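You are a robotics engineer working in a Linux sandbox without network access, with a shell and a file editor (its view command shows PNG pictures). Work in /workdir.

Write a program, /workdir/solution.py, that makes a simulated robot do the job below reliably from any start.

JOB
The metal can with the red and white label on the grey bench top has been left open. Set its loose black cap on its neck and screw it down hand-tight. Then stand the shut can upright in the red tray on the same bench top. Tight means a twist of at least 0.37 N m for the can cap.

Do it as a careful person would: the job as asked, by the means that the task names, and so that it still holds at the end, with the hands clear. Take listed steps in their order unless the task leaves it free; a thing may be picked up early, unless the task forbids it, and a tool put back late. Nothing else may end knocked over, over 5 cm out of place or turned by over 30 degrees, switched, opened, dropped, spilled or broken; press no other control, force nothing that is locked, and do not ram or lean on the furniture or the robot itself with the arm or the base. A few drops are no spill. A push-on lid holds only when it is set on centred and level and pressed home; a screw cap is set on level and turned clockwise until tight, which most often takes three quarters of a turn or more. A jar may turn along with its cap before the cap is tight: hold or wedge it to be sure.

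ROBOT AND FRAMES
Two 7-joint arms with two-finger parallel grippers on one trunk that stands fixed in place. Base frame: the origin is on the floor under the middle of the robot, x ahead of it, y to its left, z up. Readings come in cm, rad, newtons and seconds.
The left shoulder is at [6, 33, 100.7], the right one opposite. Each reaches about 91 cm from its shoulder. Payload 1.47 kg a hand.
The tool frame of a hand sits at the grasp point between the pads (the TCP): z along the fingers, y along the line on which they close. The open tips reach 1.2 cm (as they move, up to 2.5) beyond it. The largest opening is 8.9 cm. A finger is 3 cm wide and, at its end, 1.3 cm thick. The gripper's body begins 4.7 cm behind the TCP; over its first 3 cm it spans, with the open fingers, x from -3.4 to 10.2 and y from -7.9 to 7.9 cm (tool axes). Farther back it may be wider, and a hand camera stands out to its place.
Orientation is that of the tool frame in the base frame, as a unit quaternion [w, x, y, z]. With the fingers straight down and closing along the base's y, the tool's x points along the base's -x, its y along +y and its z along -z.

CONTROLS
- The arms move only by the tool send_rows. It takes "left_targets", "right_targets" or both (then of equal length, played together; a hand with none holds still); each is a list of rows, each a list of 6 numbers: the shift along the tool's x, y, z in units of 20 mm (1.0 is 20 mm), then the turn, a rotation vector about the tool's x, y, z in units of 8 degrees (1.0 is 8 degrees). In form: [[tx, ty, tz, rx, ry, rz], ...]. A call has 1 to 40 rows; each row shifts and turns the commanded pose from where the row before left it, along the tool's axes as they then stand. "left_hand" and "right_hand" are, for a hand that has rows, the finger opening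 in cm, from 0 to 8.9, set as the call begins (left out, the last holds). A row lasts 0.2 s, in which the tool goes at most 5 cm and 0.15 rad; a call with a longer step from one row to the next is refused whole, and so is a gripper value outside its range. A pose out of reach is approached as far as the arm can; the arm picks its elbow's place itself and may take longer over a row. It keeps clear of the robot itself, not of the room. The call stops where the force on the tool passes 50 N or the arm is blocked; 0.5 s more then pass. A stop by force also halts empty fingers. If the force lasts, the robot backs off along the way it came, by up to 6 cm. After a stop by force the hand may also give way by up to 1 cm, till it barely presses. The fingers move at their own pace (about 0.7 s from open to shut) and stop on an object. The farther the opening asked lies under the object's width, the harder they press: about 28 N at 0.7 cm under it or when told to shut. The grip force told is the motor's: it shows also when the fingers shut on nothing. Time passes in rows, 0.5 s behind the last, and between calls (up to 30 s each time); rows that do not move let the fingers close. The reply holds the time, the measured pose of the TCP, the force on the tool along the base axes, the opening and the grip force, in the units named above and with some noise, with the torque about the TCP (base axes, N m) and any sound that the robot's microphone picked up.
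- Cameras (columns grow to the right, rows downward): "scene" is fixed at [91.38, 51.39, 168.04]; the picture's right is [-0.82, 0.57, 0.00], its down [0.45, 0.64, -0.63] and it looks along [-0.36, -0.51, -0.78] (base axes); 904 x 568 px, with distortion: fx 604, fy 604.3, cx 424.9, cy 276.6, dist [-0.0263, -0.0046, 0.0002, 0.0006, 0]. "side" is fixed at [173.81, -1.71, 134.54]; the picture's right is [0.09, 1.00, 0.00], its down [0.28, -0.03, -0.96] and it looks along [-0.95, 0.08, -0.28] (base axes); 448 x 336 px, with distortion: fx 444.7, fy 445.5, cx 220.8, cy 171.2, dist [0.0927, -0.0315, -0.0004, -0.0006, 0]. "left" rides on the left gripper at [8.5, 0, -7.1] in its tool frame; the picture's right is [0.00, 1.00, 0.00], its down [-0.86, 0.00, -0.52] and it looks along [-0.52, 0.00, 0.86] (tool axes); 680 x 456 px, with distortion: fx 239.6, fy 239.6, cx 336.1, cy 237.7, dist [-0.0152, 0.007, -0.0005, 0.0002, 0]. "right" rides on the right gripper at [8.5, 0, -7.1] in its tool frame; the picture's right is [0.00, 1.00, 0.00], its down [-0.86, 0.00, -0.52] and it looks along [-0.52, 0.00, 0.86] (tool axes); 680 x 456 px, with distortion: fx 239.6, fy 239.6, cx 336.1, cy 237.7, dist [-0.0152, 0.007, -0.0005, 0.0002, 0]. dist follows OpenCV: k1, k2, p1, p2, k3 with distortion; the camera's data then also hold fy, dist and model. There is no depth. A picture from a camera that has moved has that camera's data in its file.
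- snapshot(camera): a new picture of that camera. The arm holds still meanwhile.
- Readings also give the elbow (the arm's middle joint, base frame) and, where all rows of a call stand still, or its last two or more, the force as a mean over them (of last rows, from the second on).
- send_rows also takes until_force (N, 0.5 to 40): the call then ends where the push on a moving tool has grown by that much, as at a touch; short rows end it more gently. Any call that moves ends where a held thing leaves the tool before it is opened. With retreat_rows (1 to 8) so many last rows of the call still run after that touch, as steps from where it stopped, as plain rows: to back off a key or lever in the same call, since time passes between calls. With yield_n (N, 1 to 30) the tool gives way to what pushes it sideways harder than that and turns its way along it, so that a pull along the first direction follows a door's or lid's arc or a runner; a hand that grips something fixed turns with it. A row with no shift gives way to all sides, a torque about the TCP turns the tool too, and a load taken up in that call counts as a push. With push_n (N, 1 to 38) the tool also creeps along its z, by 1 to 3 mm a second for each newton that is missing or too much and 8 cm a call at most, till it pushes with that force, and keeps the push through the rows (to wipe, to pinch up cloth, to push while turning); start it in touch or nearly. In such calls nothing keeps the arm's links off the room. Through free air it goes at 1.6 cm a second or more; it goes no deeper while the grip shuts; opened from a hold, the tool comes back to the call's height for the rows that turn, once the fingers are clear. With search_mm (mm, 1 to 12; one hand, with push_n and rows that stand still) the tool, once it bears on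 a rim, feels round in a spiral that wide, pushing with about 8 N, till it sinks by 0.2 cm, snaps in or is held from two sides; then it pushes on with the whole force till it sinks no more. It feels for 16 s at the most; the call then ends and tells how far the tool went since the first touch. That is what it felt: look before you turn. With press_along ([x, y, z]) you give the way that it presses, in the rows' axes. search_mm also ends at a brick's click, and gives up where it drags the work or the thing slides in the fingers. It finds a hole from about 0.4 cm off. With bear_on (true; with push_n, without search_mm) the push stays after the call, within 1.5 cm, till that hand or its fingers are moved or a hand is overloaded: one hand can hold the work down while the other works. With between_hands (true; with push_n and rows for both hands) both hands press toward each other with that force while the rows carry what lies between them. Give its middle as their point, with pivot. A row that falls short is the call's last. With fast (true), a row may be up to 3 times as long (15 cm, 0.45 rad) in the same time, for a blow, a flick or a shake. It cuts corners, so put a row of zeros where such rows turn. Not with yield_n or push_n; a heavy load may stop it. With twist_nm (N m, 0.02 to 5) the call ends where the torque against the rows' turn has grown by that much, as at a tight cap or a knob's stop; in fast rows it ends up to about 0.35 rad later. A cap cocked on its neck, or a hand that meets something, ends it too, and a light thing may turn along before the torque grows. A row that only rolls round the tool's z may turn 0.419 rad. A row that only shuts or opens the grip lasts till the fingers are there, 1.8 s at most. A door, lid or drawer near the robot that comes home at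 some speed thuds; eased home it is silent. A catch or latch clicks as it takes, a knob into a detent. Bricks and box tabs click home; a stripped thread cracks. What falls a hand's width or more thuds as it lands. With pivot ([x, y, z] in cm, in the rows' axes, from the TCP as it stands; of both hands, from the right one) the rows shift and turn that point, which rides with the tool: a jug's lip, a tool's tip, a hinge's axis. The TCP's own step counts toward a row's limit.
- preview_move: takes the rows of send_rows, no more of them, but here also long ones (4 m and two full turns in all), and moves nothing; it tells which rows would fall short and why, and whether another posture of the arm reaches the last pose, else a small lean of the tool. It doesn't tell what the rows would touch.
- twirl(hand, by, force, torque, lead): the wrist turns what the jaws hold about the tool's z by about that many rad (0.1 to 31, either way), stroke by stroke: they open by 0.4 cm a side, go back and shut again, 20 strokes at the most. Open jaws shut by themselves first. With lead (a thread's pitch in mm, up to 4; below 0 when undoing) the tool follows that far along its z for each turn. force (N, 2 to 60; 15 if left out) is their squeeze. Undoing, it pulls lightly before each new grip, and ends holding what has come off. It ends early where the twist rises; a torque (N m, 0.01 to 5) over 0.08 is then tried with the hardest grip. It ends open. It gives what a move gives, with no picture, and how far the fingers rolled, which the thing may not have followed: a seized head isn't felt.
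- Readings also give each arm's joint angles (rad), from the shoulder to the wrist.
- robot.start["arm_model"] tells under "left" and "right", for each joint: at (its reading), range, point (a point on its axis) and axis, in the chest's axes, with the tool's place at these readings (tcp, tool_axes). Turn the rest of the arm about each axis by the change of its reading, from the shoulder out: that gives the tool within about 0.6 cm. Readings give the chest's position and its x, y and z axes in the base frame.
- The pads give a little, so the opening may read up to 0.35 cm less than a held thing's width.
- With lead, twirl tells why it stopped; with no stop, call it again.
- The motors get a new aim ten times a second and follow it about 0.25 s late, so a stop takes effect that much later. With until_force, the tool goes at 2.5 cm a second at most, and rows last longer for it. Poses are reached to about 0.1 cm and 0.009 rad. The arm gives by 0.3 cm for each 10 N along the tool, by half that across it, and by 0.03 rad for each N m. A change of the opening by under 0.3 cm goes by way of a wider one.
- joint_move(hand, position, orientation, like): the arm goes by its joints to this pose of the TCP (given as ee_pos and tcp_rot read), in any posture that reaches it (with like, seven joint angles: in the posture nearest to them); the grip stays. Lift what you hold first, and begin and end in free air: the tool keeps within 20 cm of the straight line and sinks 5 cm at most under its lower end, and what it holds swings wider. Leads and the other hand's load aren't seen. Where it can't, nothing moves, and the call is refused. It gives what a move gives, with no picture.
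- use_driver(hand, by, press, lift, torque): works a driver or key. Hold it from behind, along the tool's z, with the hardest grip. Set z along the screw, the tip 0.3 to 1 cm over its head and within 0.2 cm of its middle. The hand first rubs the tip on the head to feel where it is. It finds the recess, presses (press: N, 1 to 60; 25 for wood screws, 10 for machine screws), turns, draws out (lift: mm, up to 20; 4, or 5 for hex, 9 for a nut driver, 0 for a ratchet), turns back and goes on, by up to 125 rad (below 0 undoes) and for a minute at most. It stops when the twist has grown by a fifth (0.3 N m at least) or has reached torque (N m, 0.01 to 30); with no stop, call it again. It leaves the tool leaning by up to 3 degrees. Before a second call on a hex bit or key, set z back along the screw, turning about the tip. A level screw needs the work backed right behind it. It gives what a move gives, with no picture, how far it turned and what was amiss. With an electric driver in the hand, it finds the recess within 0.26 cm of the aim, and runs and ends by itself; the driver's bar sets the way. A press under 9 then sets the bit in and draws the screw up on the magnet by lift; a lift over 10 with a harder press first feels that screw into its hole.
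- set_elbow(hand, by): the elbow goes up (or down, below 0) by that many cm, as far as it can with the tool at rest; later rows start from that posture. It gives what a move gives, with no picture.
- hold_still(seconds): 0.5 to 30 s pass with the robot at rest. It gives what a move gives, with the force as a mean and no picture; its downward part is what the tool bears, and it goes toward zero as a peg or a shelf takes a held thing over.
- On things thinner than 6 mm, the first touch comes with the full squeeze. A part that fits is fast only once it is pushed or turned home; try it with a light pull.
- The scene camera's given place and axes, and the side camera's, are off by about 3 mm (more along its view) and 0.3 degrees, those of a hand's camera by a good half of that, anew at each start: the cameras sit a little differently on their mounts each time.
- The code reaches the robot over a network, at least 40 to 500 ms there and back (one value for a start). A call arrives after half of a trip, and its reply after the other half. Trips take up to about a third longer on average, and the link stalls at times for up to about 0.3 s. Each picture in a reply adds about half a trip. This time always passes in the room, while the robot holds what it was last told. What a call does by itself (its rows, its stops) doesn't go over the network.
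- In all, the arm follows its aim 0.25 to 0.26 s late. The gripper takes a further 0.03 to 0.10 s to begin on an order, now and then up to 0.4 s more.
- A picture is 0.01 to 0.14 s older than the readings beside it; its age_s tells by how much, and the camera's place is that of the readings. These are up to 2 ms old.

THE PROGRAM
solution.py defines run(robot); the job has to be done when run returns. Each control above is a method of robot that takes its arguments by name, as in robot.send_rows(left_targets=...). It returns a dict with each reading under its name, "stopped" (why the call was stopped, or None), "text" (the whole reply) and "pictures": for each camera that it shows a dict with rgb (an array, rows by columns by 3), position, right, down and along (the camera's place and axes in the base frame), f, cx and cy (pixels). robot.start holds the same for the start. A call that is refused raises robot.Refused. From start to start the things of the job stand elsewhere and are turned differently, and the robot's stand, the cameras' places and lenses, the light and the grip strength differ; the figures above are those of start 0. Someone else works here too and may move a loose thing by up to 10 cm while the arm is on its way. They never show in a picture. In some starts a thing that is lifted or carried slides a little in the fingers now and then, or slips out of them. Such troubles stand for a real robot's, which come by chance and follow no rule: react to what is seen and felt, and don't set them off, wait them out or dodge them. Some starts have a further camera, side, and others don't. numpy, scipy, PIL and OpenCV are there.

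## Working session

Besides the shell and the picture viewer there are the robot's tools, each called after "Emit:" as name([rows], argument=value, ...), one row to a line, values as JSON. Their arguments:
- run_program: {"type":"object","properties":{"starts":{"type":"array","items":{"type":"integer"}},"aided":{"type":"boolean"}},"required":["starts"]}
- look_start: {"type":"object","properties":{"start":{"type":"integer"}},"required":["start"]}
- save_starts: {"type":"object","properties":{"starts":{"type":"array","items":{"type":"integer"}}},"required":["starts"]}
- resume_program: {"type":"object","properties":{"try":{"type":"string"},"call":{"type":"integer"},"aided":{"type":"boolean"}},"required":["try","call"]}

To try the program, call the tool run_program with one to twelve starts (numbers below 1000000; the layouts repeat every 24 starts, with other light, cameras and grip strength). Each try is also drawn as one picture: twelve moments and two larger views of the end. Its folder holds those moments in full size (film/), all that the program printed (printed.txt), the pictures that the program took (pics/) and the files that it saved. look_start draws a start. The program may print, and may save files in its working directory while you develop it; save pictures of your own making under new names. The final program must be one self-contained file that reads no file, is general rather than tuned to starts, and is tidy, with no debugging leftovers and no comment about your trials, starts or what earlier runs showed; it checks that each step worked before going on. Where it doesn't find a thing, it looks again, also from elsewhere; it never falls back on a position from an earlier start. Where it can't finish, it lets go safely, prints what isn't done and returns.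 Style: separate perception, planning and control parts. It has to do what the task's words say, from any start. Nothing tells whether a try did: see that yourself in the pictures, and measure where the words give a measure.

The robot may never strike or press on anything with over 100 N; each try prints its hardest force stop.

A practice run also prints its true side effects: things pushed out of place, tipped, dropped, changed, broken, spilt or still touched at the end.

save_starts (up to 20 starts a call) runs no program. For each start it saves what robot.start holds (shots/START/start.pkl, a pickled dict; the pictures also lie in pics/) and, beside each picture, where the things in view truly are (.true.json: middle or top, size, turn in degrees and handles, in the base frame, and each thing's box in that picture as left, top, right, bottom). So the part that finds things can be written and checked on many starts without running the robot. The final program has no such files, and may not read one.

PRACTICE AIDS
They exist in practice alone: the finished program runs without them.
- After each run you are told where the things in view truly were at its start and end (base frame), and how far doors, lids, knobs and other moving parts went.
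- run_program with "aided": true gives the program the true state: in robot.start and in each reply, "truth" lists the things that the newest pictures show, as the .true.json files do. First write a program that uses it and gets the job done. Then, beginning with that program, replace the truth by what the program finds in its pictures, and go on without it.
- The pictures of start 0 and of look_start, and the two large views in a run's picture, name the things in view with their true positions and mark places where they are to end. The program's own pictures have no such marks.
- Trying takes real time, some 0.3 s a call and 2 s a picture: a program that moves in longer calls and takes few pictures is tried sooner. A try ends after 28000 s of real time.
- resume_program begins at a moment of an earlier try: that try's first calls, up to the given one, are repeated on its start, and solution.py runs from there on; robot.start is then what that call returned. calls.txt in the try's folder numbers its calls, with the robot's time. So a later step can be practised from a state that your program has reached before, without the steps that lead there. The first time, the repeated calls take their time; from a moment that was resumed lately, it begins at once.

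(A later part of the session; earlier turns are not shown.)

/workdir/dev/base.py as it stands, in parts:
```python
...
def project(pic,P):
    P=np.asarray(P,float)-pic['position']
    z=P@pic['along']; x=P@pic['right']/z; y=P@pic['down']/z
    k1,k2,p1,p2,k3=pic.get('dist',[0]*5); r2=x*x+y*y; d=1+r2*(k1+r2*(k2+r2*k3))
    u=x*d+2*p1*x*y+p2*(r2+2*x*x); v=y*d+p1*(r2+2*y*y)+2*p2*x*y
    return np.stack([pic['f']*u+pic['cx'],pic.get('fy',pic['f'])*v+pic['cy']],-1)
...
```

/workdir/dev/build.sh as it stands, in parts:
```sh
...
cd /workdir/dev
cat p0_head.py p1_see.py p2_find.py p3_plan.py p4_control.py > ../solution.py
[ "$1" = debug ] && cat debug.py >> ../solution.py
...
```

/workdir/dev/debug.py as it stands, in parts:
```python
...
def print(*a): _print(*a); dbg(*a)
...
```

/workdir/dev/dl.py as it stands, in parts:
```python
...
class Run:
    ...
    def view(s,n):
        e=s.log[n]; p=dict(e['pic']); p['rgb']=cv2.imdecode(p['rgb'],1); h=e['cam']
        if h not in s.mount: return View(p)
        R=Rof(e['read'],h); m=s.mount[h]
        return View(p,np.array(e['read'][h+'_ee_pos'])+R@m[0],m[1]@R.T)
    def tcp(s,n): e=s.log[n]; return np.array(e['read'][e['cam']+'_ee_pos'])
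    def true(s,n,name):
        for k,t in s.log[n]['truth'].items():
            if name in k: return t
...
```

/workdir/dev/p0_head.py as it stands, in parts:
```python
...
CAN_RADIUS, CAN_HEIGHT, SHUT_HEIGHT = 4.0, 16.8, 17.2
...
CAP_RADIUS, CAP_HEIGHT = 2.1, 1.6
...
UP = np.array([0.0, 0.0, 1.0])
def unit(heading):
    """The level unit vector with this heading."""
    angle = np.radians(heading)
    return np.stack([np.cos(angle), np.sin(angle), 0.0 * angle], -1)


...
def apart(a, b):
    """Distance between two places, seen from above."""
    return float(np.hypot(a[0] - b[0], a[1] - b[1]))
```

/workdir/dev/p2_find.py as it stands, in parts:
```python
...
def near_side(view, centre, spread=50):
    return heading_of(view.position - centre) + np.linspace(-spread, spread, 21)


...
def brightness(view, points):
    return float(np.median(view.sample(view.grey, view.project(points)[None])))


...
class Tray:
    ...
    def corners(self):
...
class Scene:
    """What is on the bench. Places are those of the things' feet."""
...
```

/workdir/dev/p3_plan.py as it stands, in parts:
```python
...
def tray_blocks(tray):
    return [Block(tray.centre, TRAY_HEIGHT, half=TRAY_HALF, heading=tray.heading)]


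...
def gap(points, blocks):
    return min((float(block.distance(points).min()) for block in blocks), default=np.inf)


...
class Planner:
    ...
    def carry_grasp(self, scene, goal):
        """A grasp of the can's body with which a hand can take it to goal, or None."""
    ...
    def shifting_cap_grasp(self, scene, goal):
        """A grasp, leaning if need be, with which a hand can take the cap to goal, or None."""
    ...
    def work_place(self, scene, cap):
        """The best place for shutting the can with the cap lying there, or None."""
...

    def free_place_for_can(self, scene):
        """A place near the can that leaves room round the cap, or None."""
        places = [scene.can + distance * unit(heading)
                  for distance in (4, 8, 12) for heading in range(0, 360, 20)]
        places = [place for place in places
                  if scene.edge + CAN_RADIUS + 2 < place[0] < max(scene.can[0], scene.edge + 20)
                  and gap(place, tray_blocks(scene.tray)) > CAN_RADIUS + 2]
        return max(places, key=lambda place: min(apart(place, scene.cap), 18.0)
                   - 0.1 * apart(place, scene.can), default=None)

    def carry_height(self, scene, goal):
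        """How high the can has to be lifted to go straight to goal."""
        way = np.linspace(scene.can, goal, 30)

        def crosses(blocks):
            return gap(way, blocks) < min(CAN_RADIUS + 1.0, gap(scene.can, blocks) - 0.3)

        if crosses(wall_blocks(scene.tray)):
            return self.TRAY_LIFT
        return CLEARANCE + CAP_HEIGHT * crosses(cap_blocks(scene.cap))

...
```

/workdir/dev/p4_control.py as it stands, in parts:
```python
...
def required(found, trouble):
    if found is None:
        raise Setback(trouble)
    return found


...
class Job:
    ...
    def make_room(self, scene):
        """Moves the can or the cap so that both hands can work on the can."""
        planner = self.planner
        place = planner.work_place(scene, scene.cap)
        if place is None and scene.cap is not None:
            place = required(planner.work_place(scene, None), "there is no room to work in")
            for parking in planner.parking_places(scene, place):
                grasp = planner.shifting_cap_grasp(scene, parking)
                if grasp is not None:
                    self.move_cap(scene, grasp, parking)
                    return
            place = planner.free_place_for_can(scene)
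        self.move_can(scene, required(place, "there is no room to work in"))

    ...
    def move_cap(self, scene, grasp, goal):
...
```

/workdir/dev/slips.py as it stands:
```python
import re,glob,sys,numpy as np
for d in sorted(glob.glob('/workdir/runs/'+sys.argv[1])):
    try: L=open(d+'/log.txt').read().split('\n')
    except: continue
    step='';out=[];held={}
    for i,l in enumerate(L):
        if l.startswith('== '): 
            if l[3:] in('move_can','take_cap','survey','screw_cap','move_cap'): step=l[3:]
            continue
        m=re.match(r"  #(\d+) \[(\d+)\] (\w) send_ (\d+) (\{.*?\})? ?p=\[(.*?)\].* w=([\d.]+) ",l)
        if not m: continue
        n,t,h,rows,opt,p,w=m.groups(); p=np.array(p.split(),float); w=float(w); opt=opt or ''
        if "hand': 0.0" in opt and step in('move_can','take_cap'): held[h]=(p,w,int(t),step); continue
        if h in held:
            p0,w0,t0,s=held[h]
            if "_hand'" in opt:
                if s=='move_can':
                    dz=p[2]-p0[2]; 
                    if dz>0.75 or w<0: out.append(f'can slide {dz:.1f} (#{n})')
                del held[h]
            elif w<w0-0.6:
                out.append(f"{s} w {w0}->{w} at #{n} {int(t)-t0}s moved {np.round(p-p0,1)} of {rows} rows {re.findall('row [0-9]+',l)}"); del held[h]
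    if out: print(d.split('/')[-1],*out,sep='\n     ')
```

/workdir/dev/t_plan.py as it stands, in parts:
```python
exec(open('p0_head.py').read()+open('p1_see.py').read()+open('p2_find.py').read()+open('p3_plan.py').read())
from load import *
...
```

```bash
cd /workdir/dev && python3 slips.py '0[2-4]*' 2>&1 | awk '/^0/{r=$1} /move_can w/{print r,$0}' | cut -c1-120; cat slides.py | head -40; python3 - <<'E'
import re,glob
for d in sorted(glob.glob('/workdir/runs/0[2-4]*')):
    try: L=open(d+'/log.txt').read().split('\n')
    except: continue
    for i,l in enumerate(L):
        if 'left the tool' in l and ' send_ 5 ' in l and i+1<len(L):
            prev=[x for x in L[:i] if 'TRUE ment can' in x]
            nxt=[x.strip()[14:] for x in L[i+1:i+8] if 'TRUE ment can' in x]
            if prev and nxt: print(d[-12:],prev[-1].strip()[14:],'->',nxt)
E
```

```text
022_start17      move_can w 7.94->0.0 at #114 3s moved [ 0.4  3.4 11.1] of 16 rows ['row 9']
022_start17      move_can w 7.69->0.0 at #136 3s moved [ 0.3 11.8 11. ] of 15 rows ['row 13']
022_start19      move_can w 7.91->0.0 at #135 2s moved [-0.1  0.1 10.7] of 14 rows ['row 8']
024_start19      move_can w 7.93->0.0 at #122 2s moved [-0.1  0.2 11.2] of 14 rows ['row 8']
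025_start35      move_can w 7.85->0.01 at #120 2s moved [ 0.3  1.5 11.3] of 16 rows ['row 8']
025_start41      move_can w 7.93->4.14 at #122 4s moved [ 0.  19.9 11. ] of 16 rows []
025_start41      move_can w 7.94->4.1 at #173 4s moved [ 0.  20.3 11. ] of 16 rows []
026_start41      move_can w 7.92->0.0 at #157 2s moved [ 0.1 -0.3 10.9] of 5 rows ['row 5']
027_start100      move_can w 7.84->0.0 at #121 2s moved [-0.1 -0.1 11.1] of 5 rows ['row 5']
027_start113      move_can w 7.67->0.03 at #121 4s moved [-0.3 20.  10.8] of 9 rows ['row 9']
029_start124      move_can w 7.9->0.0 at #123 2s moved [ 0.  -0.3 11.1] of 5 rows ['row 5']
029_start137      move_can w 7.91->0.01 at #122 2s moved [-0.4  0.  11. ] of 5 rows ['row 5']
029_start143      move_can w 7.71->0.0 at #93 2s moved [ 0.   0.1 10.9] of 5 rows ['row 5']
030_start200      move_can w 7.84->0.0 at #127 2s moved [ 0.2  0.  11.2] of 5 rows ['row 5']
030_start201      move_can w 7.88->0.01 at #122 2s moved [-0.1  0.3 11.1] of 5 rows ['row 5']
030_start202      move_can w 7.87->0.0 at #152 2s moved [-0.1 -0.  10.8] of 5 rows ['row 5']
030_start206      move_can w 7.8->0.0 at #121 2s moved [ 0.1 -0.  11.1] of 5 rows ['row 5']
030_start208      move_can w 7.8->4.12 at #128 2s moved [ 0.2 -0.1 10.5] of 5 rows []
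032_start322      move_can w 7.78->0.0 at #120 3s moved [ 0.  -0.2 11. ] of 5 rows ['row 5']
032_start322      move_can w 7.74->0.0 at #144 2s moved [ 1.1  4.2 11. ] of 9 rows ['row 4']
033_start109      move_can w 7.93->0.0 at #123 3s moved [ 0.2 -0.1 10.9] of 5 rows ['row 5']
033_start322      move_can w 7.91->0.02 at #149 2s moved [ 0.3 -0.  11.2] of 5 rows ['row 5']
035_start339      move_can w 7.76->0.0 at #122 3s moved [-0.  -0.2 12. ] of 5 rows ['row 5']
035_start339      move_can w 7.77->0.0 at #145 2s moved [ 0.3  0.1 12. ] of 5 rows ['row 5']
035_start343      move_can w 7.86->0.0 at #121 3s moved [-0.1  0.1 12. ] of 5 rows ['row 5']
037_start348      move_can w 7.86->0.0 at #223 2s moved [ 0.2  0.1 11.8] of 5 rows ['row 5']
045_start51      move_can w 7.93->0.0 at #247 2s moved [ 0.1  0.1 11.9] of 5 rows ['row 5']
045_start55      move_can w 7.85->0.0 at #175 2s moved [-0.1 -0.1 12. ] of 5 rows ['row 5']
045_start55      move_can w 7.71->0.01 at #199 2s moved [-0.1 -0.1 12.1] of 5 rows ['row 5']
045_start60      move_can w 7.73->0.01 at #233 2s moved [-0.1 -0.2 12.1] of 5 rows ['row 5']
046_start60      move_can w 7.95->6.83 at #168 2s moved [-0.1 -0.1 12. ] of 5 rows []
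import re,glob,sys,numpy as np
# per can carry: hand rise vs. true can rise, call by call (aided runs)
for d in sorted(glob.glob('/workdir/runs/'+sys.argv[1])):
    try: L=open(d+'/log.txt').read().split('\n')
    except: continue
    if not any('TRUE' in l for l in L): continue
    step='';held=None;canz=None;ev=[];out=[]
    recs=[]
    for l in L:
        if l.startswith('== ') and l[3:] in('move_can','take_cap','survey','screw_cap','move_cap','move_tray'): step=l[3:]
        m=re.match(r"\s+TRUE ment can \[(.*?)\] (\S+)",l)
        if m:
            c=np.array(m.group(1).split(','),float); 
            if recs: recs[-1]['can']=c; recs[-1]['tilt']=m.group(2)
            canz=c; continue
        m=re.match(r"  #(\d+) \[(\d+)\] (\w) send_ (\d+) (\{.*?\})? ?p=\[(.*?)\].* w=([\d.-]+) ",l)
        if m:
            n,t,h,rows,opt,p,w=m.groups()
            recs.append(dict(n=int(n),step=step,h=h,opt=opt or '',p=np.array(p.split(),float),w=float(w),can=canz,tilt='',rows=rows,row=re.findall('row [0-9]+',l)))
    i=0
    while i<len(recs):
        r=recs[i]
        if r['step']=='move_can' and "hand': 0.0" in r['opt'] and r['can'] is not None:
            seq=[];bad=False
            for s in recs[i+1:]:
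                if "_hand'" in s['opt'] or s['h']!=r['h']: break
                slide=(s['p'][2]-r['p'][2])-(s['can'][2]-r['can'][2])
                bad|= slide>0.8 or s['w']<r['w']-0.6
                seq.append(f"[up {s['p'][2]-r['p'][2]:.1f} side {np.hypot(*(s['p']-r['p'])[:2]):.0f} slide {slide:.1f} w {s['w']:.1f} {s['tilt']} {''.join(s['row'])}]")
            if bad: print(d.split('/')[-1],r['n'],*seq)
        i+=1
/026_start41 [72.2, -0.5, 88.4] 0 -71.0 -> ['[72.0, -0.2, 88.4] 0 -78.0']
027_start100 [67.7, 4.8, 88.4] 0 -13.0 -> ['[67.5, 4.6, 88.4] 0 -22.0']
029_start124 [67.3, 4.6, 88.4] 0 -10.0 -> ['[67.1, 4.5, 88.4] 0 -4.0']
029_start137 [69.0, 0.2, 88.4] 0 -77.0 -> ['[69.0, -0.1, 88.4] 0 -71.0']
029_start143 [67.5, -11.2, 88.4] 0 -45.0 -> ['[67.7, -10.0, 88.4] 0 -42.0']
032_start322 [63.0, -14.2, 88.4] 0 -76.0 -> ['[63.9, -13.4, 88.4] 0 -75.0']
033_start109 [72.8, 10.2, 88.4] 0 50.0 -> ['[72.8, 9.9, 88.4] 0 46.0']
033_start322 [69.9, -9.4, 88.5] 1 -85.0 -> ['[70.1, -9.6, 88.4] 0 -78.0']
035_start339 [70.5, 9.3, 88.4] 0 -162.0 -> ['[70.4, 9.5, 88.4] 0 -168.0']
035_start339 [70.4, 9.3, 88.4] 0 -168.0 -> ['[70.6, 9.0, 88.4] 0 -165.0']
035_start343 [73.8, 21.3, 88.4] 1 -2.0 -> ['[73.7, 21.3, 88.4] 0 6.0']
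037_start348 [77.8, 28.8, 88.4] 0 126.0 -> ['[77.8, 28.8, 88.4] 0 134.0']
/045_start51 [70.9, 9.2, 88.4] 0 -176.0 -> ['[70.5, 9.8, 88.4] 0 -175.0']
/045_start55 [73.7, 21.3, 88.4] 1 -2.0 -> ['[73.6, 21.6, 88.4] 0 7.0']
/045_start55 [73.6, 21.6, 88.4] 0 7.0 -> ['[75.9, 21.7, 88.4] 0 6.0']
/045_start60 [77.7, 28.5, 88.5] 0 133.0 -> ['[79.5, 28.4, 88.4] 0 131.0']
```

```bash
cd /workdir/dev && cat t_rand.py
```

```text
from dl import *
from multiprocessing import Pool
import collections
L=pickle.load(open('layouts.pkl','rb')); P=Planner(L[0][1])
def sample(rng):
    while 1:
        edge=rng.choice([55,60,60,65]); cap=np.array([edge+12+rng.normal(0,.3),rng.choice([-15,-20,-25])+rng.normal(0,.3),80])
        can=np.array([rng.uniform(edge+5,min(edge+29,90)),rng.uniform(-15,10),80]); T=Tray(np.array([edge+rng.uniform(10,18),rng.uniform(5,48),80]),rng.uniform(0,180))
        if T.corners()[:,0].min()>edge-2 and gap(can,tray_blocks(T))>6.5 and apart(can,cap)>9.5 and gap(cap,tray_blocks(T))>12: return Scene(80,edge,T,can,cap)
def work(seed):
    rng=np.random.default_rng(seed); sc=sample(rng); sc0=replace(sc); steps=[]
    err=lambda:rng.uniform(0,.35)*unit(rng.uniform(0,360))
    def mv(goal):
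        if goal is None: steps.append('NOPLACE'); return False
        g=P.carry_grasp(sc,goal)
        if g is None: steps.append('NOGRASP'); return False
        steps.append('can'+('^' if P.carry_height(sc,goal)>8 else '')); sc.can=goal+err(); return True
    tight=False
    for k in range(12):
        if not tight:
            if P.work_room(sc,sc.can,sc.cap): tight=True; sc.cap=None; steps.append('shut'); continue
            place=P.work_place(sc,sc.cap)
            if place is None:
                place=P.work_place(sc,None)
                if place is None: steps.append('NOWORK'); break
                pk=next((p for p in P.parking_places(sc,place) if P.shifting_cap_grasp(sc,p)),None)
                if pk is not None: sc.cap=pk+err(); steps.append('cap'); continue
                place=P.free_place_for_can(sc); steps.append('free')
            if not mv(place): break
        elif not sc.tray.contains(sc.can):
            if not mv(P.next_place_for_shut_can(sc)): break
        else: steps.append('OK'); break
    return seed,sc0,' '.join(steps)
if __name__=='__main__':
    C=collections.Counter()
    with Pool(2) as p:
        for seed,sc,s in p.imap(work,range(int(sys.argv[1]),int(sys.argv[2]))):
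            C[s]+=1
            if not s.endswith('OK') or len(s.split())>6: print(seed,sc,s,flush=True)
    for s,n in C.most_common(): print(n,s)
```

```bash
cd /workdir/dev && cp p3_plan.py p3_plan.v7 && python3 - <<'E'
def sub(f,a,b):
    s=open(f).read(); assert s.count(a)==1,(f,a,s.count(a)); open(f,'w').write(s.replace(a,b))
s=open('p3_plan.py').read()
i=s.index('    def free_place_for_can'); j=s.index('    def carry_height')
s=s[:i]+'''    def cap_shift(self, scene, parking_places):
        """A grasp of the cap and the first parking place to which it can be taken, or None."""
        return next(((grasp, place) for place in parking_places
                     if (grasp := self.shifting_cap_grasp(scene, place))), None)

    def free_place_for_can(self, scene, parking_places):
        """The nearest place for the can that lets the cap get to a parking place, or None."""
        places = [scene.can + distance * unit(heading)
                  for distance in (4, 8, 12, 16, 22) for heading in range(0, 360, 20)]
        return next((place for place in places
                     if scene.edge + CAN_RADIUS + 1.5 < place[0] < max(scene.can[0], scene.edge + 20)
                     and gap(place, tray_blocks(scene.tray)) > CAN_RADIUS + 2 and apart(place, scene.cap) > 12
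                     and self.cap_shift(replace(scene, can=place), parking_places[:3])
                     and self.carry_grasp(scene, place)), None)

'''+s[j:]
open('p3_plan.py','w').write(s)
sub('p4_control.py','''            place = required(planner.work_place(scene, None), "there is no room to work in")
            for parking in planner.parking_places(scene, place):
                grasp = planner.shifting_cap_grasp(scene, parking)
                if grasp is not None:
                    self.move_cap(scene, grasp, parking)
                    return
            place = planner.free_place_for_can(scene)
''','''            place = required(planner.work_place(scene, None), "there is no room to work in")
            parking_places = planner.parking_places(scene, place)
            shift = planner.cap_shift(scene, parking_places)
            if shift is not None:
                self.move_cap(scene, *shift)
                return
            place = planner.free_place_for_can(scene, parking_places)
''')
s=open('t_rand.py').read()
s=s.replace("""pk=next((p for p in P.parking_places(sc,place) if P.shifting_cap_grasp(sc,p)),None)
                if pk is not None: sc.cap=pk+err()""","""pp=P.parking_places(sc,place); pk=P.cap_shift(sc,pp)
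                if pk is not None: sc.cap=pk[1]+err()""").replace("P.free_place_for_can(sc)","P.free_place_for_can(sc,pp)")
open('t_rand.py','w').write(s)
s=s.replace("""        if T.corners()[:,0].min()>edge-2 and gap(can,tray_blocks(T))>6.5 and apart(can,cap)>9.5 and gap(cap,tray_blocks(T))>12: return Scene(80,edge,T,can,cap)""",
"""        if T.corners()[:,0].min()>edge-2 and gap(can,tray_blocks(T))>6.5 and gap(cap,tray_blocks(T))>12:
            sc=Scene(80,edge,T,can,cap); w=P.work_place(sc,None)
            if w is None: continue
            cap=w+[2,-10,0]+np.append(rng.normal(0,[7,10]),0)
            if apart(cap,w)>6.2 and gap(cap,tray_blocks(T))>2.2 and edge+1<cap[0]<edge+24: return Scene(80,edge,T,w,cap)""")
open('t_rand2.py','w').write(s)
E
export OMP_NUM_THREADS=1 OPENBLAS_NUM_THREADS=1; time timeout 570 python3 t_rand2.py 0 120 | sed 's/np.int64//; s/np.float64//g; s/array//g' | cut -c1-260
```

```text
5 Scene(bench=80, edge=(60), tray=Tray(centre=([73.07, 22.56, 80.  ]), heading=8.14953490244013), can=([ 68., -13.,  80.]), cap=([75.24, -6.65, 80.  ]), cap_axis=None) free can cap can shut can can^ OK
6 Scene(bench=80, edge=(60), tray=Tray(centre=([75.06, 34.  , 80.  ]), heading=59.3934219693825), can=([ 68., -12.,  80.]), cap=([74.58, -7.03, 80.  ]), cap_axis=None) free can cap can shut can can^ OK
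8 Scene(bench=80, edge=(60), tray=Tray(centre=([73.13, 23.83, 80.  ]), heading=67.09480255608355), can=([ 68., -12.,  80.]), cap=([76.7 , -8.08, 80.  ]), cap_axis=None) free can cap can shut can can^ OK
11 Scene(bench=80, edge=(60), tray=Tray(centre=([70.14, 11.87, 80.  ]), heading=179.3584575971407), can=([ 68., -12.,  80.]), cap=([ 79.7 , -13.78,  80.  ]), cap_axis=None) free can cap can shut can can^ OK
15 Scene(bench=80, edge=(55), tray=Tray(centre=([72.11, 21.76, 80.  ]), heading=41.71322301908653), can=([66., -7., 80.]), cap=([71.73, -0.39, 80.  ]), cap_axis=None) free can cap can shut can can^ OK
16 Scene(bench=80, edge=(65), tray=Tray(centre=([80.53, 46.22, 80.  ]), heading=177.29729779499058), can=([ 71., -23.,  80.]), cap=([ 76.99, -27.28,  80.  ]), cap_axis=None) free can cap can shut can can^ OK
18 Scene(bench=80, edge=(65), tray=Tray(centre=([79.51, 32.71, 80.  ]), heading=103.83686343046963), can=([ 71., -22.,  80.]), cap=([84.28, -3.66, 80.  ]), cap_axis=None) free can cap can shut can can^ OK
26 Scene(bench=80, edge=(65), tray=Tray(centre=([79.39, 32.28, 80.  ]), heading=30.455984836881484), can=([ 71., -22.,  80.]), cap=([ 82.58, -23.28,  80.  ]), cap_axis=None) free can cap can shut can can^ OK
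37 Scene(bench=80, edge=(55), tray=Tray(centre=([68.6 , 47.17, 80.  ]), heading=11.597777409321372), can=([63., -1., 80.]), cap=([69.3 ,  3.94, 80.  ]), cap_axis=None) free can cap can shut can can^ OK
45 Scene(bench=80, edge=(65), tray=Tray(centre=([81.23, 39.23, 80.  ]), heading=107.05590078135619), can=([ 71., -23.,  80.]), cap=([ 66.76, -28.31,  80.  ]), cap_axis=None) free can cap can shut can can^ OK
48 Scene(bench=80, edge=(65), tray=Tray(centre=([77.79, 33.77, 80.  ]), heading=127.79711012247424), can=([ 71., -22.,  80.]), cap=([ 80.75, -27.74,  80.  ]), cap_axis=None) free can cap can shut can can^ OK
50 Scene(bench=80, edge=(55), tray=Tray(centre=([66.  ,  9.79, 80.  ]), heading=177.22321236823092), can=([ 66., -10.,  80.]), cap=([ 65.95, -17.41,  80.  ]), cap_axis=None) free can cap can shut can^ OK
55 Scene(bench=80, edge=(65), tray=Tray(centre=([81.03, 35.28, 80.  ]), heading=170.47547809806048), can=([ 71., -22.,  80.]), cap=([ 78.67, -13.01,  80.  ]), cap_axis=None) free can cap can shut can can^ OK
63 Scene(bench=80, edge=(60), tray=Tray(centre=([71.38, 20.81, 80.  ]), heading=51.80631023445333), can=([ 68., -12.,  80.]), cap=([78.48,  2.12, 80.  ]), cap_axis=None) free can cap can shut can can^ OK
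72 Scene(bench=80, edge=(65), tray=Tray(centre=([77.48, 29.65, 80.  ]), heading=9.34035166308547), can=([ 71., -22.,  80.]), cap=([ 75.25, -27.52,  80.  ]), cap_axis=None) free can cap can shut can can^ OK
91 Scene(bench=80, edge=(60), tray=Tray(centre=([73.81, 28.58, 80.  ]), heading=37.595953661456875), can=([ 68., -12.,  80.]), cap=([76.11, -3.52, 80.  ]), cap_axis=None) free can cap can shut can can^ OK
100 Scene(bench=80, edge=(65), tray=Tray(centre=([79.77, 38.98, 80.  ]), heading=163.8610886331815), can=([ 71., -22.,  80.]), cap=([ 78.22, -20.96,  80.  ]), cap_axis=None) free can cap can shut can can^ OK
101 Scene(bench=80, edge=(60), tray=Tray(centre=([77.38, 42.38, 80.  ]), heading=65.54491673229411), can=([ 68., -12.,  80.]), cap=([ 74.95, -15.12,  80.  ]), cap_axis=None) free can cap can shut can can^ OK
102 Scene(bench=80, edge=(55), tray=Tray(centre=([72.95, 44.66, 80.  ]), heading=29.215722983948357), can=([63., -1., 80.]), cap=([70.3 ,  3.06, 80.  ]), cap_axis=None) free can cap can shut can can^ OK
112 Scene(bench=80, edge=(55), tray=Tray(centre=([68.97, 40.57, 80.  ]), heading=47.14179207428594), can=([63., -1., 80.]), cap=([62.72, 10.75, 80.  ]), cap_axis=None) free can cap can shut can can^ OK
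118 Scene(bench=80, edge=(60), tray=Tray(centre=([75.74, 22.56, 80.  ]), heading=152.38190370553505), can=([ 68., -12.,  80.]), cap=([ 76.14, -14.84,  80.  ]), cap_axis=None) free can cap can shut can can^ OK
50 shut can can^ OK
24 cap shut can can^ OK
23 can shut can can^ OK
20 free can cap can shut can can^ OK
1 free can cap can shut can^ OK
1 cap shut can^ OK
1 can shut can^ OK
real	6m22.378s
user	12m22.000s
sys	0m0.465s
```

```bash
cd /workdir/dev && python3 slips.py '0*' 2>&1 | awk '/^0/{r=$1} /take_cap w/{print r,$0}' | cut -c1-120; for p in "040_start49 30" "042_start51 63" "042_start55 59" "045_start49 32"; do set -- $p; echo $1; grep -A3 -B2 "^  #$2 " ../runs/$1/log.txt | cut -c1-290 | sed 's/ Tz=[-0-9.]*//; s/ q=\[[^]]*\]//'; done; grep -l "right hand held" ../runs/0*/printed.txt
```

```text
017_start10      take_cap w 4.12->0.0 at #97 62s moved [ 0.3  7.2 20.1] of 12 rows ['row 8']
017_start12      take_cap w 4.09->0.01 at #420 4s moved [-7.3 11.6 18.4] of 10 rows ['row 10']
027_start118      take_cap w 4.1->0.0 at #22 4s moved [ -2.2 -13.    1.5] of 9 rows []
032_start322      take_cap w 4.12->0.0 at #21 4s moved [ -1.9 -10.9   1.4] of 8 rows []
040_start49      take_cap w 4.14->0.0 at #30 3s moved [ 0.1  0.3 20. ] of 6 rows ['row 6']
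040_start55      take_cap w 4.14->0.01 at #58 2s moved [-2.8  8.8 19. ] of 9 rows ['row 9']
042_start51      take_cap w 4.2->0.0 at #63 4s moved [ 0.1  0.1 19.6] of 6 rows ['row 6']
042_start55      take_cap w 4.15->0.0 at #59 3s moved [-1.8  2.6 19.6] of 7 rows ['row 7']
042_start55      take_cap w 4.1->0.0 at #147 3s moved [-0.1  8.6 18.9] of 10 rows ['row 10']
045_start49      take_cap w 4.1->0.02 at #32 12s moved [-7.2 -3.4  5.1] of 13 rows []
045_start49      take_cap w 4.19->0.0 at #133 14s moved [ -0.2 -10.1  -1.5] of 19 rows ['row 15']
046_start66      take_cap w 4.12->0.02 at #60 7s moved [-7.4  8.4 17. ] of 12 rows ['row 7']
040_start49
  #28 [67] r send_ 1  p=[ 67.06 -25.12  82.43] F=[1. 0. 0.] w=6.21 ez=108  
  #29 [69] r send_ 4 {'right_hand': 0.0} p=[ 67.06 -25.11  82.45] F=[-0. -0. -0.] w=4.14 ez=108  
  #30 [72] r send_ 6  p=[ 67.12 -24.81 102.47] F=[ 0. -0. -1.] w=0.0 ez=116 stopped in row 6 (right hand): the held thing left the tool; the commanded pose is now the ['heard: thud']
        TRUE can cap [68.3, -34.6, 80.8] 180 107.0
  #31 [75] r send_ 10 {'right_hand': 6.2} p=[ 63.57 -19.39 101.78] F=[ 0. -0. -1.] w=6.22 ez=116  
  #32 [79] r hold_ 0 {'seconds': 3} p=[ 63.57 -19.39 101.78] F=[ 0.  0. -0.] w=6.22 ez=116  
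042_start51
  #62 snap right
      looks_upturned -> False (0.0s)
  #63 [126] r send_ 6  p=[ 67.15 -15.   102.06] F=[-0.  0.  1.] w=0.0 ez=116 stopped in row 6 (right hand): the held thing left the tool; the commanded pose is now the ['heard: thud']
        TRUE can cap [79.8, -21.8, 80.8] 180 -162.0
  #64 [129] r send_ 10 {'right_hand': 6.2} p=[ 65.61  -9.59 101.39] F=[-1.  0. -1.] w=6.24 ez=116  
  #65 [132] r hold_ 0 {'seconds': 3} p=[ 65.61  -9.59 101.39] F=[-0.  0. -0.] w=6.24 ez=116  
042_start55
  #58 snap right
      looks_upturned -> False (0.0s)
  #59 [112] r send_ 7  p=[ 70.22 -22.39 102.11] F=[0. 0. 0.] w=0.0 ez=115 stopped in row 7 (right hand): the held thing left the tool; the commanded pose is now the 
        TRUE can cap [69.9, -22.9, 80.8] 0 -37.0
  #60 [115] r send_ 10 {'right_hand': 6.2} p=[ 68.81 -16.77 101.43] F=[ 0. -0.  0.] w=6.22 ez=115  
  #61 [118] r hold_ 0 {'seconds': 3} p=[ 68.81 -16.77 101.43] F=[-0. -0.  1.] w=6.22 ez=115  
045_start49
        TRUE can cap [76.2, -1.3, 80.8] 180 -45.0
      preview every row is in reach
  #32 [82] r send_ 13  p=[ 59.94 -28.37  87.63] F=[-0. -0. -1.] w=0.02 ez=97  
  #33 [85] r send_ 9 {'until_force': 3} p=[ 59.98 -28.49  83.54] F=[-0. -1.  0.] w=0.02 ez=93  
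  #34 [87] r send_ 3 {'right_hand': 6.2} p=[ 59.99 -28.49  83.56] F=[ 0. -0.  1.] w=6.2 ez=93  
  #35 [90] r hold_ 0 {'seconds': 2} p=[ 59.99 -28.49  83.56] F=[-0. -0.  1.] w=6.2 ez=93  
../runs/027_start113/printed.txt
../runs/027_start118/printed.txt
../runs/029_start137/printed.txt
../runs/029_start143/printed.txt
../runs/030_start202/printed.txt
../runs/031_start322/printed.txt
../runs/032_start322/printed.txt
../runs/033_start322/printed.txt
../runs/039_start425/printed.txt
../runs/039_start430/printed.txt
../runs/039_start431/printed.txt
../runs/042_start55/printed.txt
../runs/045_start49/printed.txt
```

```bash
cd /workdir/dev && cat > t_up2.py <<'E'
from dl import *
import os,re
def ratio(view, foot):
    top, near = foot + CAP_HEIGHT*UP, unit(near_side(view, foot, 40))
    return brightness(view, top - 1.2*near) / brightness(view, top + 0.7*near)
out=[];seat=[];tiles=[]
for d in sorted(glob.glob('/workdir/runs/'+sys.argv[1])):
    if not os.path.exists(d+'/data.pkl') or not os.path.exists(d+'/log.txt'): continue
    try: r=Run(os.path.basename(d))
    except Exception as e: continue
    L=open(d+'/log.txt').read().split('\n')
    for i,l in enumerate(L):
        if 'looks_upturned' in l:
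            n=int(re.search(r'#(\d+)',[x for x in L[:i] if ' snap ' in x][-1]).group(1))
            foot=np.array([float(x) for x in re.search(r'\[(.*?)\]',[x for x in L[:i] if 'find_thing -> [' in x][-1]).group(1).split()]); foot[2]=80
            t=r.true(n,'can cap'); v=r.view(n)
            out.append((round(ratio(v,foot),2),t and t['tilt'],d[-12:]))
            tiles.append(cv2.getRectSubPix(v.rgb[...,::-1],(150,150),tuple(map(float,v.project(foot+UP)))))
        if l.startswith('== seat_cap'):
            sn=[x for x in L[i:i+10] if ' snap ' in x]; h=[x for x in L[i:i+12] if 'cap_foot_height -> 9' in x]
            if not sn or not h: continue
            n=int(re.search(r'#(\d+)',sn[0]).group(1)); z=float(h[0].split()[2])
            seat.append((round(ratio(r.view(n),np.append(r.tcp(n)[:2],z)),2),d[-12:]))
print(sorted(out)); seat.sort(); print(len(seat),seat[:6],seat[-2:])
tiles=tiles[:24]; tiles+=[tiles[0]*0]*(-len(tiles)%8)
cv2.imwrite('/tmp/up.png',np.vstack([np.hstack(tiles[i:i+8]) for i in range(0,len(tiles),8)]))
E
export OMP_NUM_THREADS=1 OPENBLAS_NUM_THREADS=1; python3 t_up2.py '0[2-4]*'
```

```text
[(0.11, 179, '/045_start49'), (0.33, 179, '/042_start51'), (0.35, 179, '/045_start58'), (0.35, 180, '/042_start55'), (0.36, 178, '/045_start51'), (0.46, 180, '/045_start60'), (0.59, 180, '/042_start55'), (0.94, 0, '/042_start55'), (0.95, 0, '/045_start51'), (0.97, 0, '/045_start55'), (0.98, 0, '/042_start50'), (0.98, 0, '/042_start51'), (1.0, 0, '/042_start50'), (1.0, 0, '/042_start55'), (1.01, 1, '/045_start55'), (1.08, 0, '/042_start50'), (1.09, 0, '/042_start58'), (1.09, 1, '/046_start58'), (1.1, 0, '/045_start58'), (1.12, 0, '/045_start61'), (1.12, 0, '/046_start66'), (1.14, 0, '/046_start66'), (1.15, 0, '/045_start61'), (1.16, 0, '/045_start58'), (1.21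, 0, '/045_start60'), (1.23, 0, '/046_start63'), (1.25, 0, '/045_start51'), (1.26, 0, '/046_start58'), (1.31, 0, '/046_start60'), (1.31, 0, '/046_start63'), (1.32, 0, '/045_start60'), (1.34, 0, '/046_start60'), (1.35, 0, '/045_start49'), (1.38, 0, '/042_start50'), (1.42, 0, '/042_start58')]
118 [(0.99, '/045_start55'), (0.99, '035_start336'), (1.01, '/022_start18'), (1.01, '/025_start30'), (1.03, '/022_start23'), (1.04, '027_start119')] [(1.52, '033_start316'), (1.57, '029_start132')]
```

View /tmp/up.png

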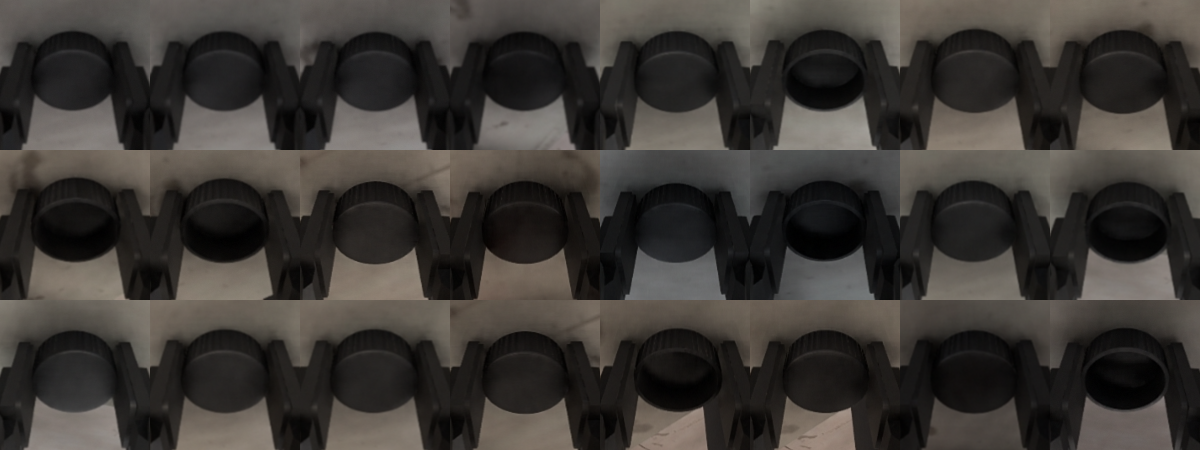

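```bash
cd /workdir/dev && sed -e 's/^    return brightness(view, top - 1.2\*near) \/ brightness(view, top + 0.7\*near)/    a,b=brightness(view, top - 1.2*near), brightness(view, top + 0.7*near); ABS.append((round(b,1),round(a,1))); return a\/b/' -e 's/^out=\[\];seat/ABS=[];out=[];seat/' -e 's/^print(sorted(out)); /print(sorted(ABS)[:16]); print([x for x in ABS if x[1]<.75*x[0]]); /' t_up2.py > t_up3.py; export OMP_NUM_THREADS=1 OPENBLAS_NUM_THREADS=1; python3 t_up3.py '0[2-4]*'; diff p4_control.v6 p4_control.py
```

```text
[(11.6, 5.4), (15.6, 20.7), (15.8, 20.7), (17.5, 23.5), (17.5, 25.3), (17.9, 28.2), (18.0, 23.6), (18.1, 27.4), (18.2, 6.6), (18.8, 26.0), (18.9, 11.2), (19.0, 24.8), (19.1, 23.1), (19.2, 28.3), (19.5, 26.8), (19.8, 28.0)]
[(30.7, 10.3), (18.9, 11.2), (20.2, 7.1), (23.6, 2.7), (18.2, 6.6), (21.6, 7.5), (11.6, 5.4)]
118 [(0.99, '/045_start55'), (0.99, '035_start336'), (1.01, '/022_start18'), (1.01, '/025_start30'), (1.03, '/022_start23'), (1.04, '027_start119')] [(1.52, '033_start316'), (1.57, '029_start132')]
87c87
<     def swing_to(self, pose, like):
---
>     def swing_to(self, pose, like, roll=0.0):
89c89
<         quaternion = np.roll(Rotation.from_matrix(hand_rotation(pose.heading, pose.lean)).as_quat(), 1)
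---
>         rotation = Rotation.from_matrix(hand_rotation(pose.heading, pose.lean, roll))
91c91
<                   orientation=quaternion.tolist(), like=like)
---
>                   orientation=np.roll(rotation.as_quat(), 1).tolist(), like=like)
238c238,240
<             if self.planner.work_room(scene, scene.can, scene.cap):
---
>             if scene.cap_axis is not None:
>                 self.topple_cap(scene)
>             elif self.planner.work_room(scene, scene.can, scene.cap):
289c291
<             scene = read_scene(views, self.bench, self.edge)
---
>             scene = read_scene(views, self.bench, self.edge, last_resort=viewpoints is self.VIEWPOINTS[-1])
310,315c312,317
<             for parking in planner.parking_places(scene, place):
<                 grasp = planner.shifting_cap_grasp(scene, parking)
<                 if grasp is not None:
<                     self.move_cap(scene, grasp, parking)
<                     return
<             place = planner.free_place_for_can(scene)
---
>             parking_places = planner.parking_places(scene, place)
>             shift = planner.cap_shift(scene, parking_places)
>             if shift is not None:
>                 self.move_cap(scene, *shift)
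>                 return
>             place = planner.free_place_for_can(scene, parking_places)
322c324,328
<         hand = self.line_up(grasp.side, lookout, grasp.pose(can, back), grasp.pose(can), *onward)
---
>         try:
>             hand = self.line_up(grasp.side, lookout, grasp.pose(can, back), grasp.pose(can), *onward)
>         except Setback:
>             self.planner.awkward_grasps.append(grasp)
>             raise
390a397,404
>     def topple_cap(self, scene):
>         """Pushes a cap that stands on its rim over, with the tips of the shut fingers."""
>         grasp, start = required(self.planner.toppling_way(scene), "no room round the cap")
>         way = [grasp.pose(start, back=8, up=3), grasp.pose(start, up=3), grasp.pose(scene.cap, up=3)]
>         hand = self.line_up(grasp.side, *way)
>         hand.go(way[0], opening=0.0)
>         hand.go(*way[1:], step=0.5, until_force=5)
> 
406a421
>             upturned = looks_upturned(self.right.look(), cap)
410a426,428
>             if upturned:
>                 self.turn_cap_over(can, on_rim, above, hold.heading)
>                 return
421a440,476
> 
>     def turn_cap_over(self, can, on_rim, above, left_heading):
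>         """The right hand lays the upturned cap on the can's mouth, and gets it back from the left hand
>         by its closed side; coming from the pose above, it then puts the cap down where it lay."""
>         on_bench, mouth = self.right.taken_at, can + CAN_HEIGHT * UP
>         self.right.put_down(on_rim, slack=0.6)
>         self.right.go(self.right.pose.shifted(up=3.0))
>         self.clear_hands()
>         grasp = pinch("left", left_heading, 60, 0.15)
>         hand = self.line_up("left", grasp.pose(mouth, back=8), grasp.pose(mouth))
>         hand.go(grasp.pose(mouth, back=8), opening=HALF_OPEN, within=0.15)
>         hand.go(grasp.pose(mouth), within=0.2, step=1.0, until_force=3)
>         hand.take(self.CAP_WIDTHS, "cap")
>         hand.go(grasp.pose(mouth, up=10))
>         self.pass_cap(grasp, Pose(can + (self.FREE_AIR + 2) * UP + 4 * unit(0), 55.0, 90.0))
>         self.right.taken_at = on_bench
>         self.line_up("right", above, on_bench).go(above, on_bench.shifted(up=CLEARANCE))
>         self.right.put_down(on_bench, slack=0.6)
> 
>     def pass_cap(self, grasp, meeting):
>         """The left hand, which has the upturned cap in that grasp, hands it to the right one in that pose."""
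>         left, right = self.left, self.right
>         heading = meeting.heading + 180 + grasp.lean
>         closed_side = -grasp.position(np.zeros(3)) @ grasp.rotation   # in the left hand's tool frame
>         offer = meeting.shifted(back=CAP_HEIGHT - TIP_REACH).position
>         offer -= hand_rotation(heading, 90, roll=-90) @ closed_side
>         left.swing_to(Pose(offer, heading, 90), left.ELBOW_OUT, roll=-90)
>         try:
>             left.check_hold()
>             right.line_up(meeting.shifted(back=14), meeting)
>             right.go(meeting.shifted(back=5), within=0.15, opening=HALF_OPEN)
>             right.go(meeting, within=0.2, step=1.0, until_force=3)
>             right.take(self.CAP_WIDTHS, "cap")
>             left.let_go()
>         finally:
>             right.move(right.pose.shifted(back=10), step=1.5)
>             left.rest(self.RESTS["left"])
```

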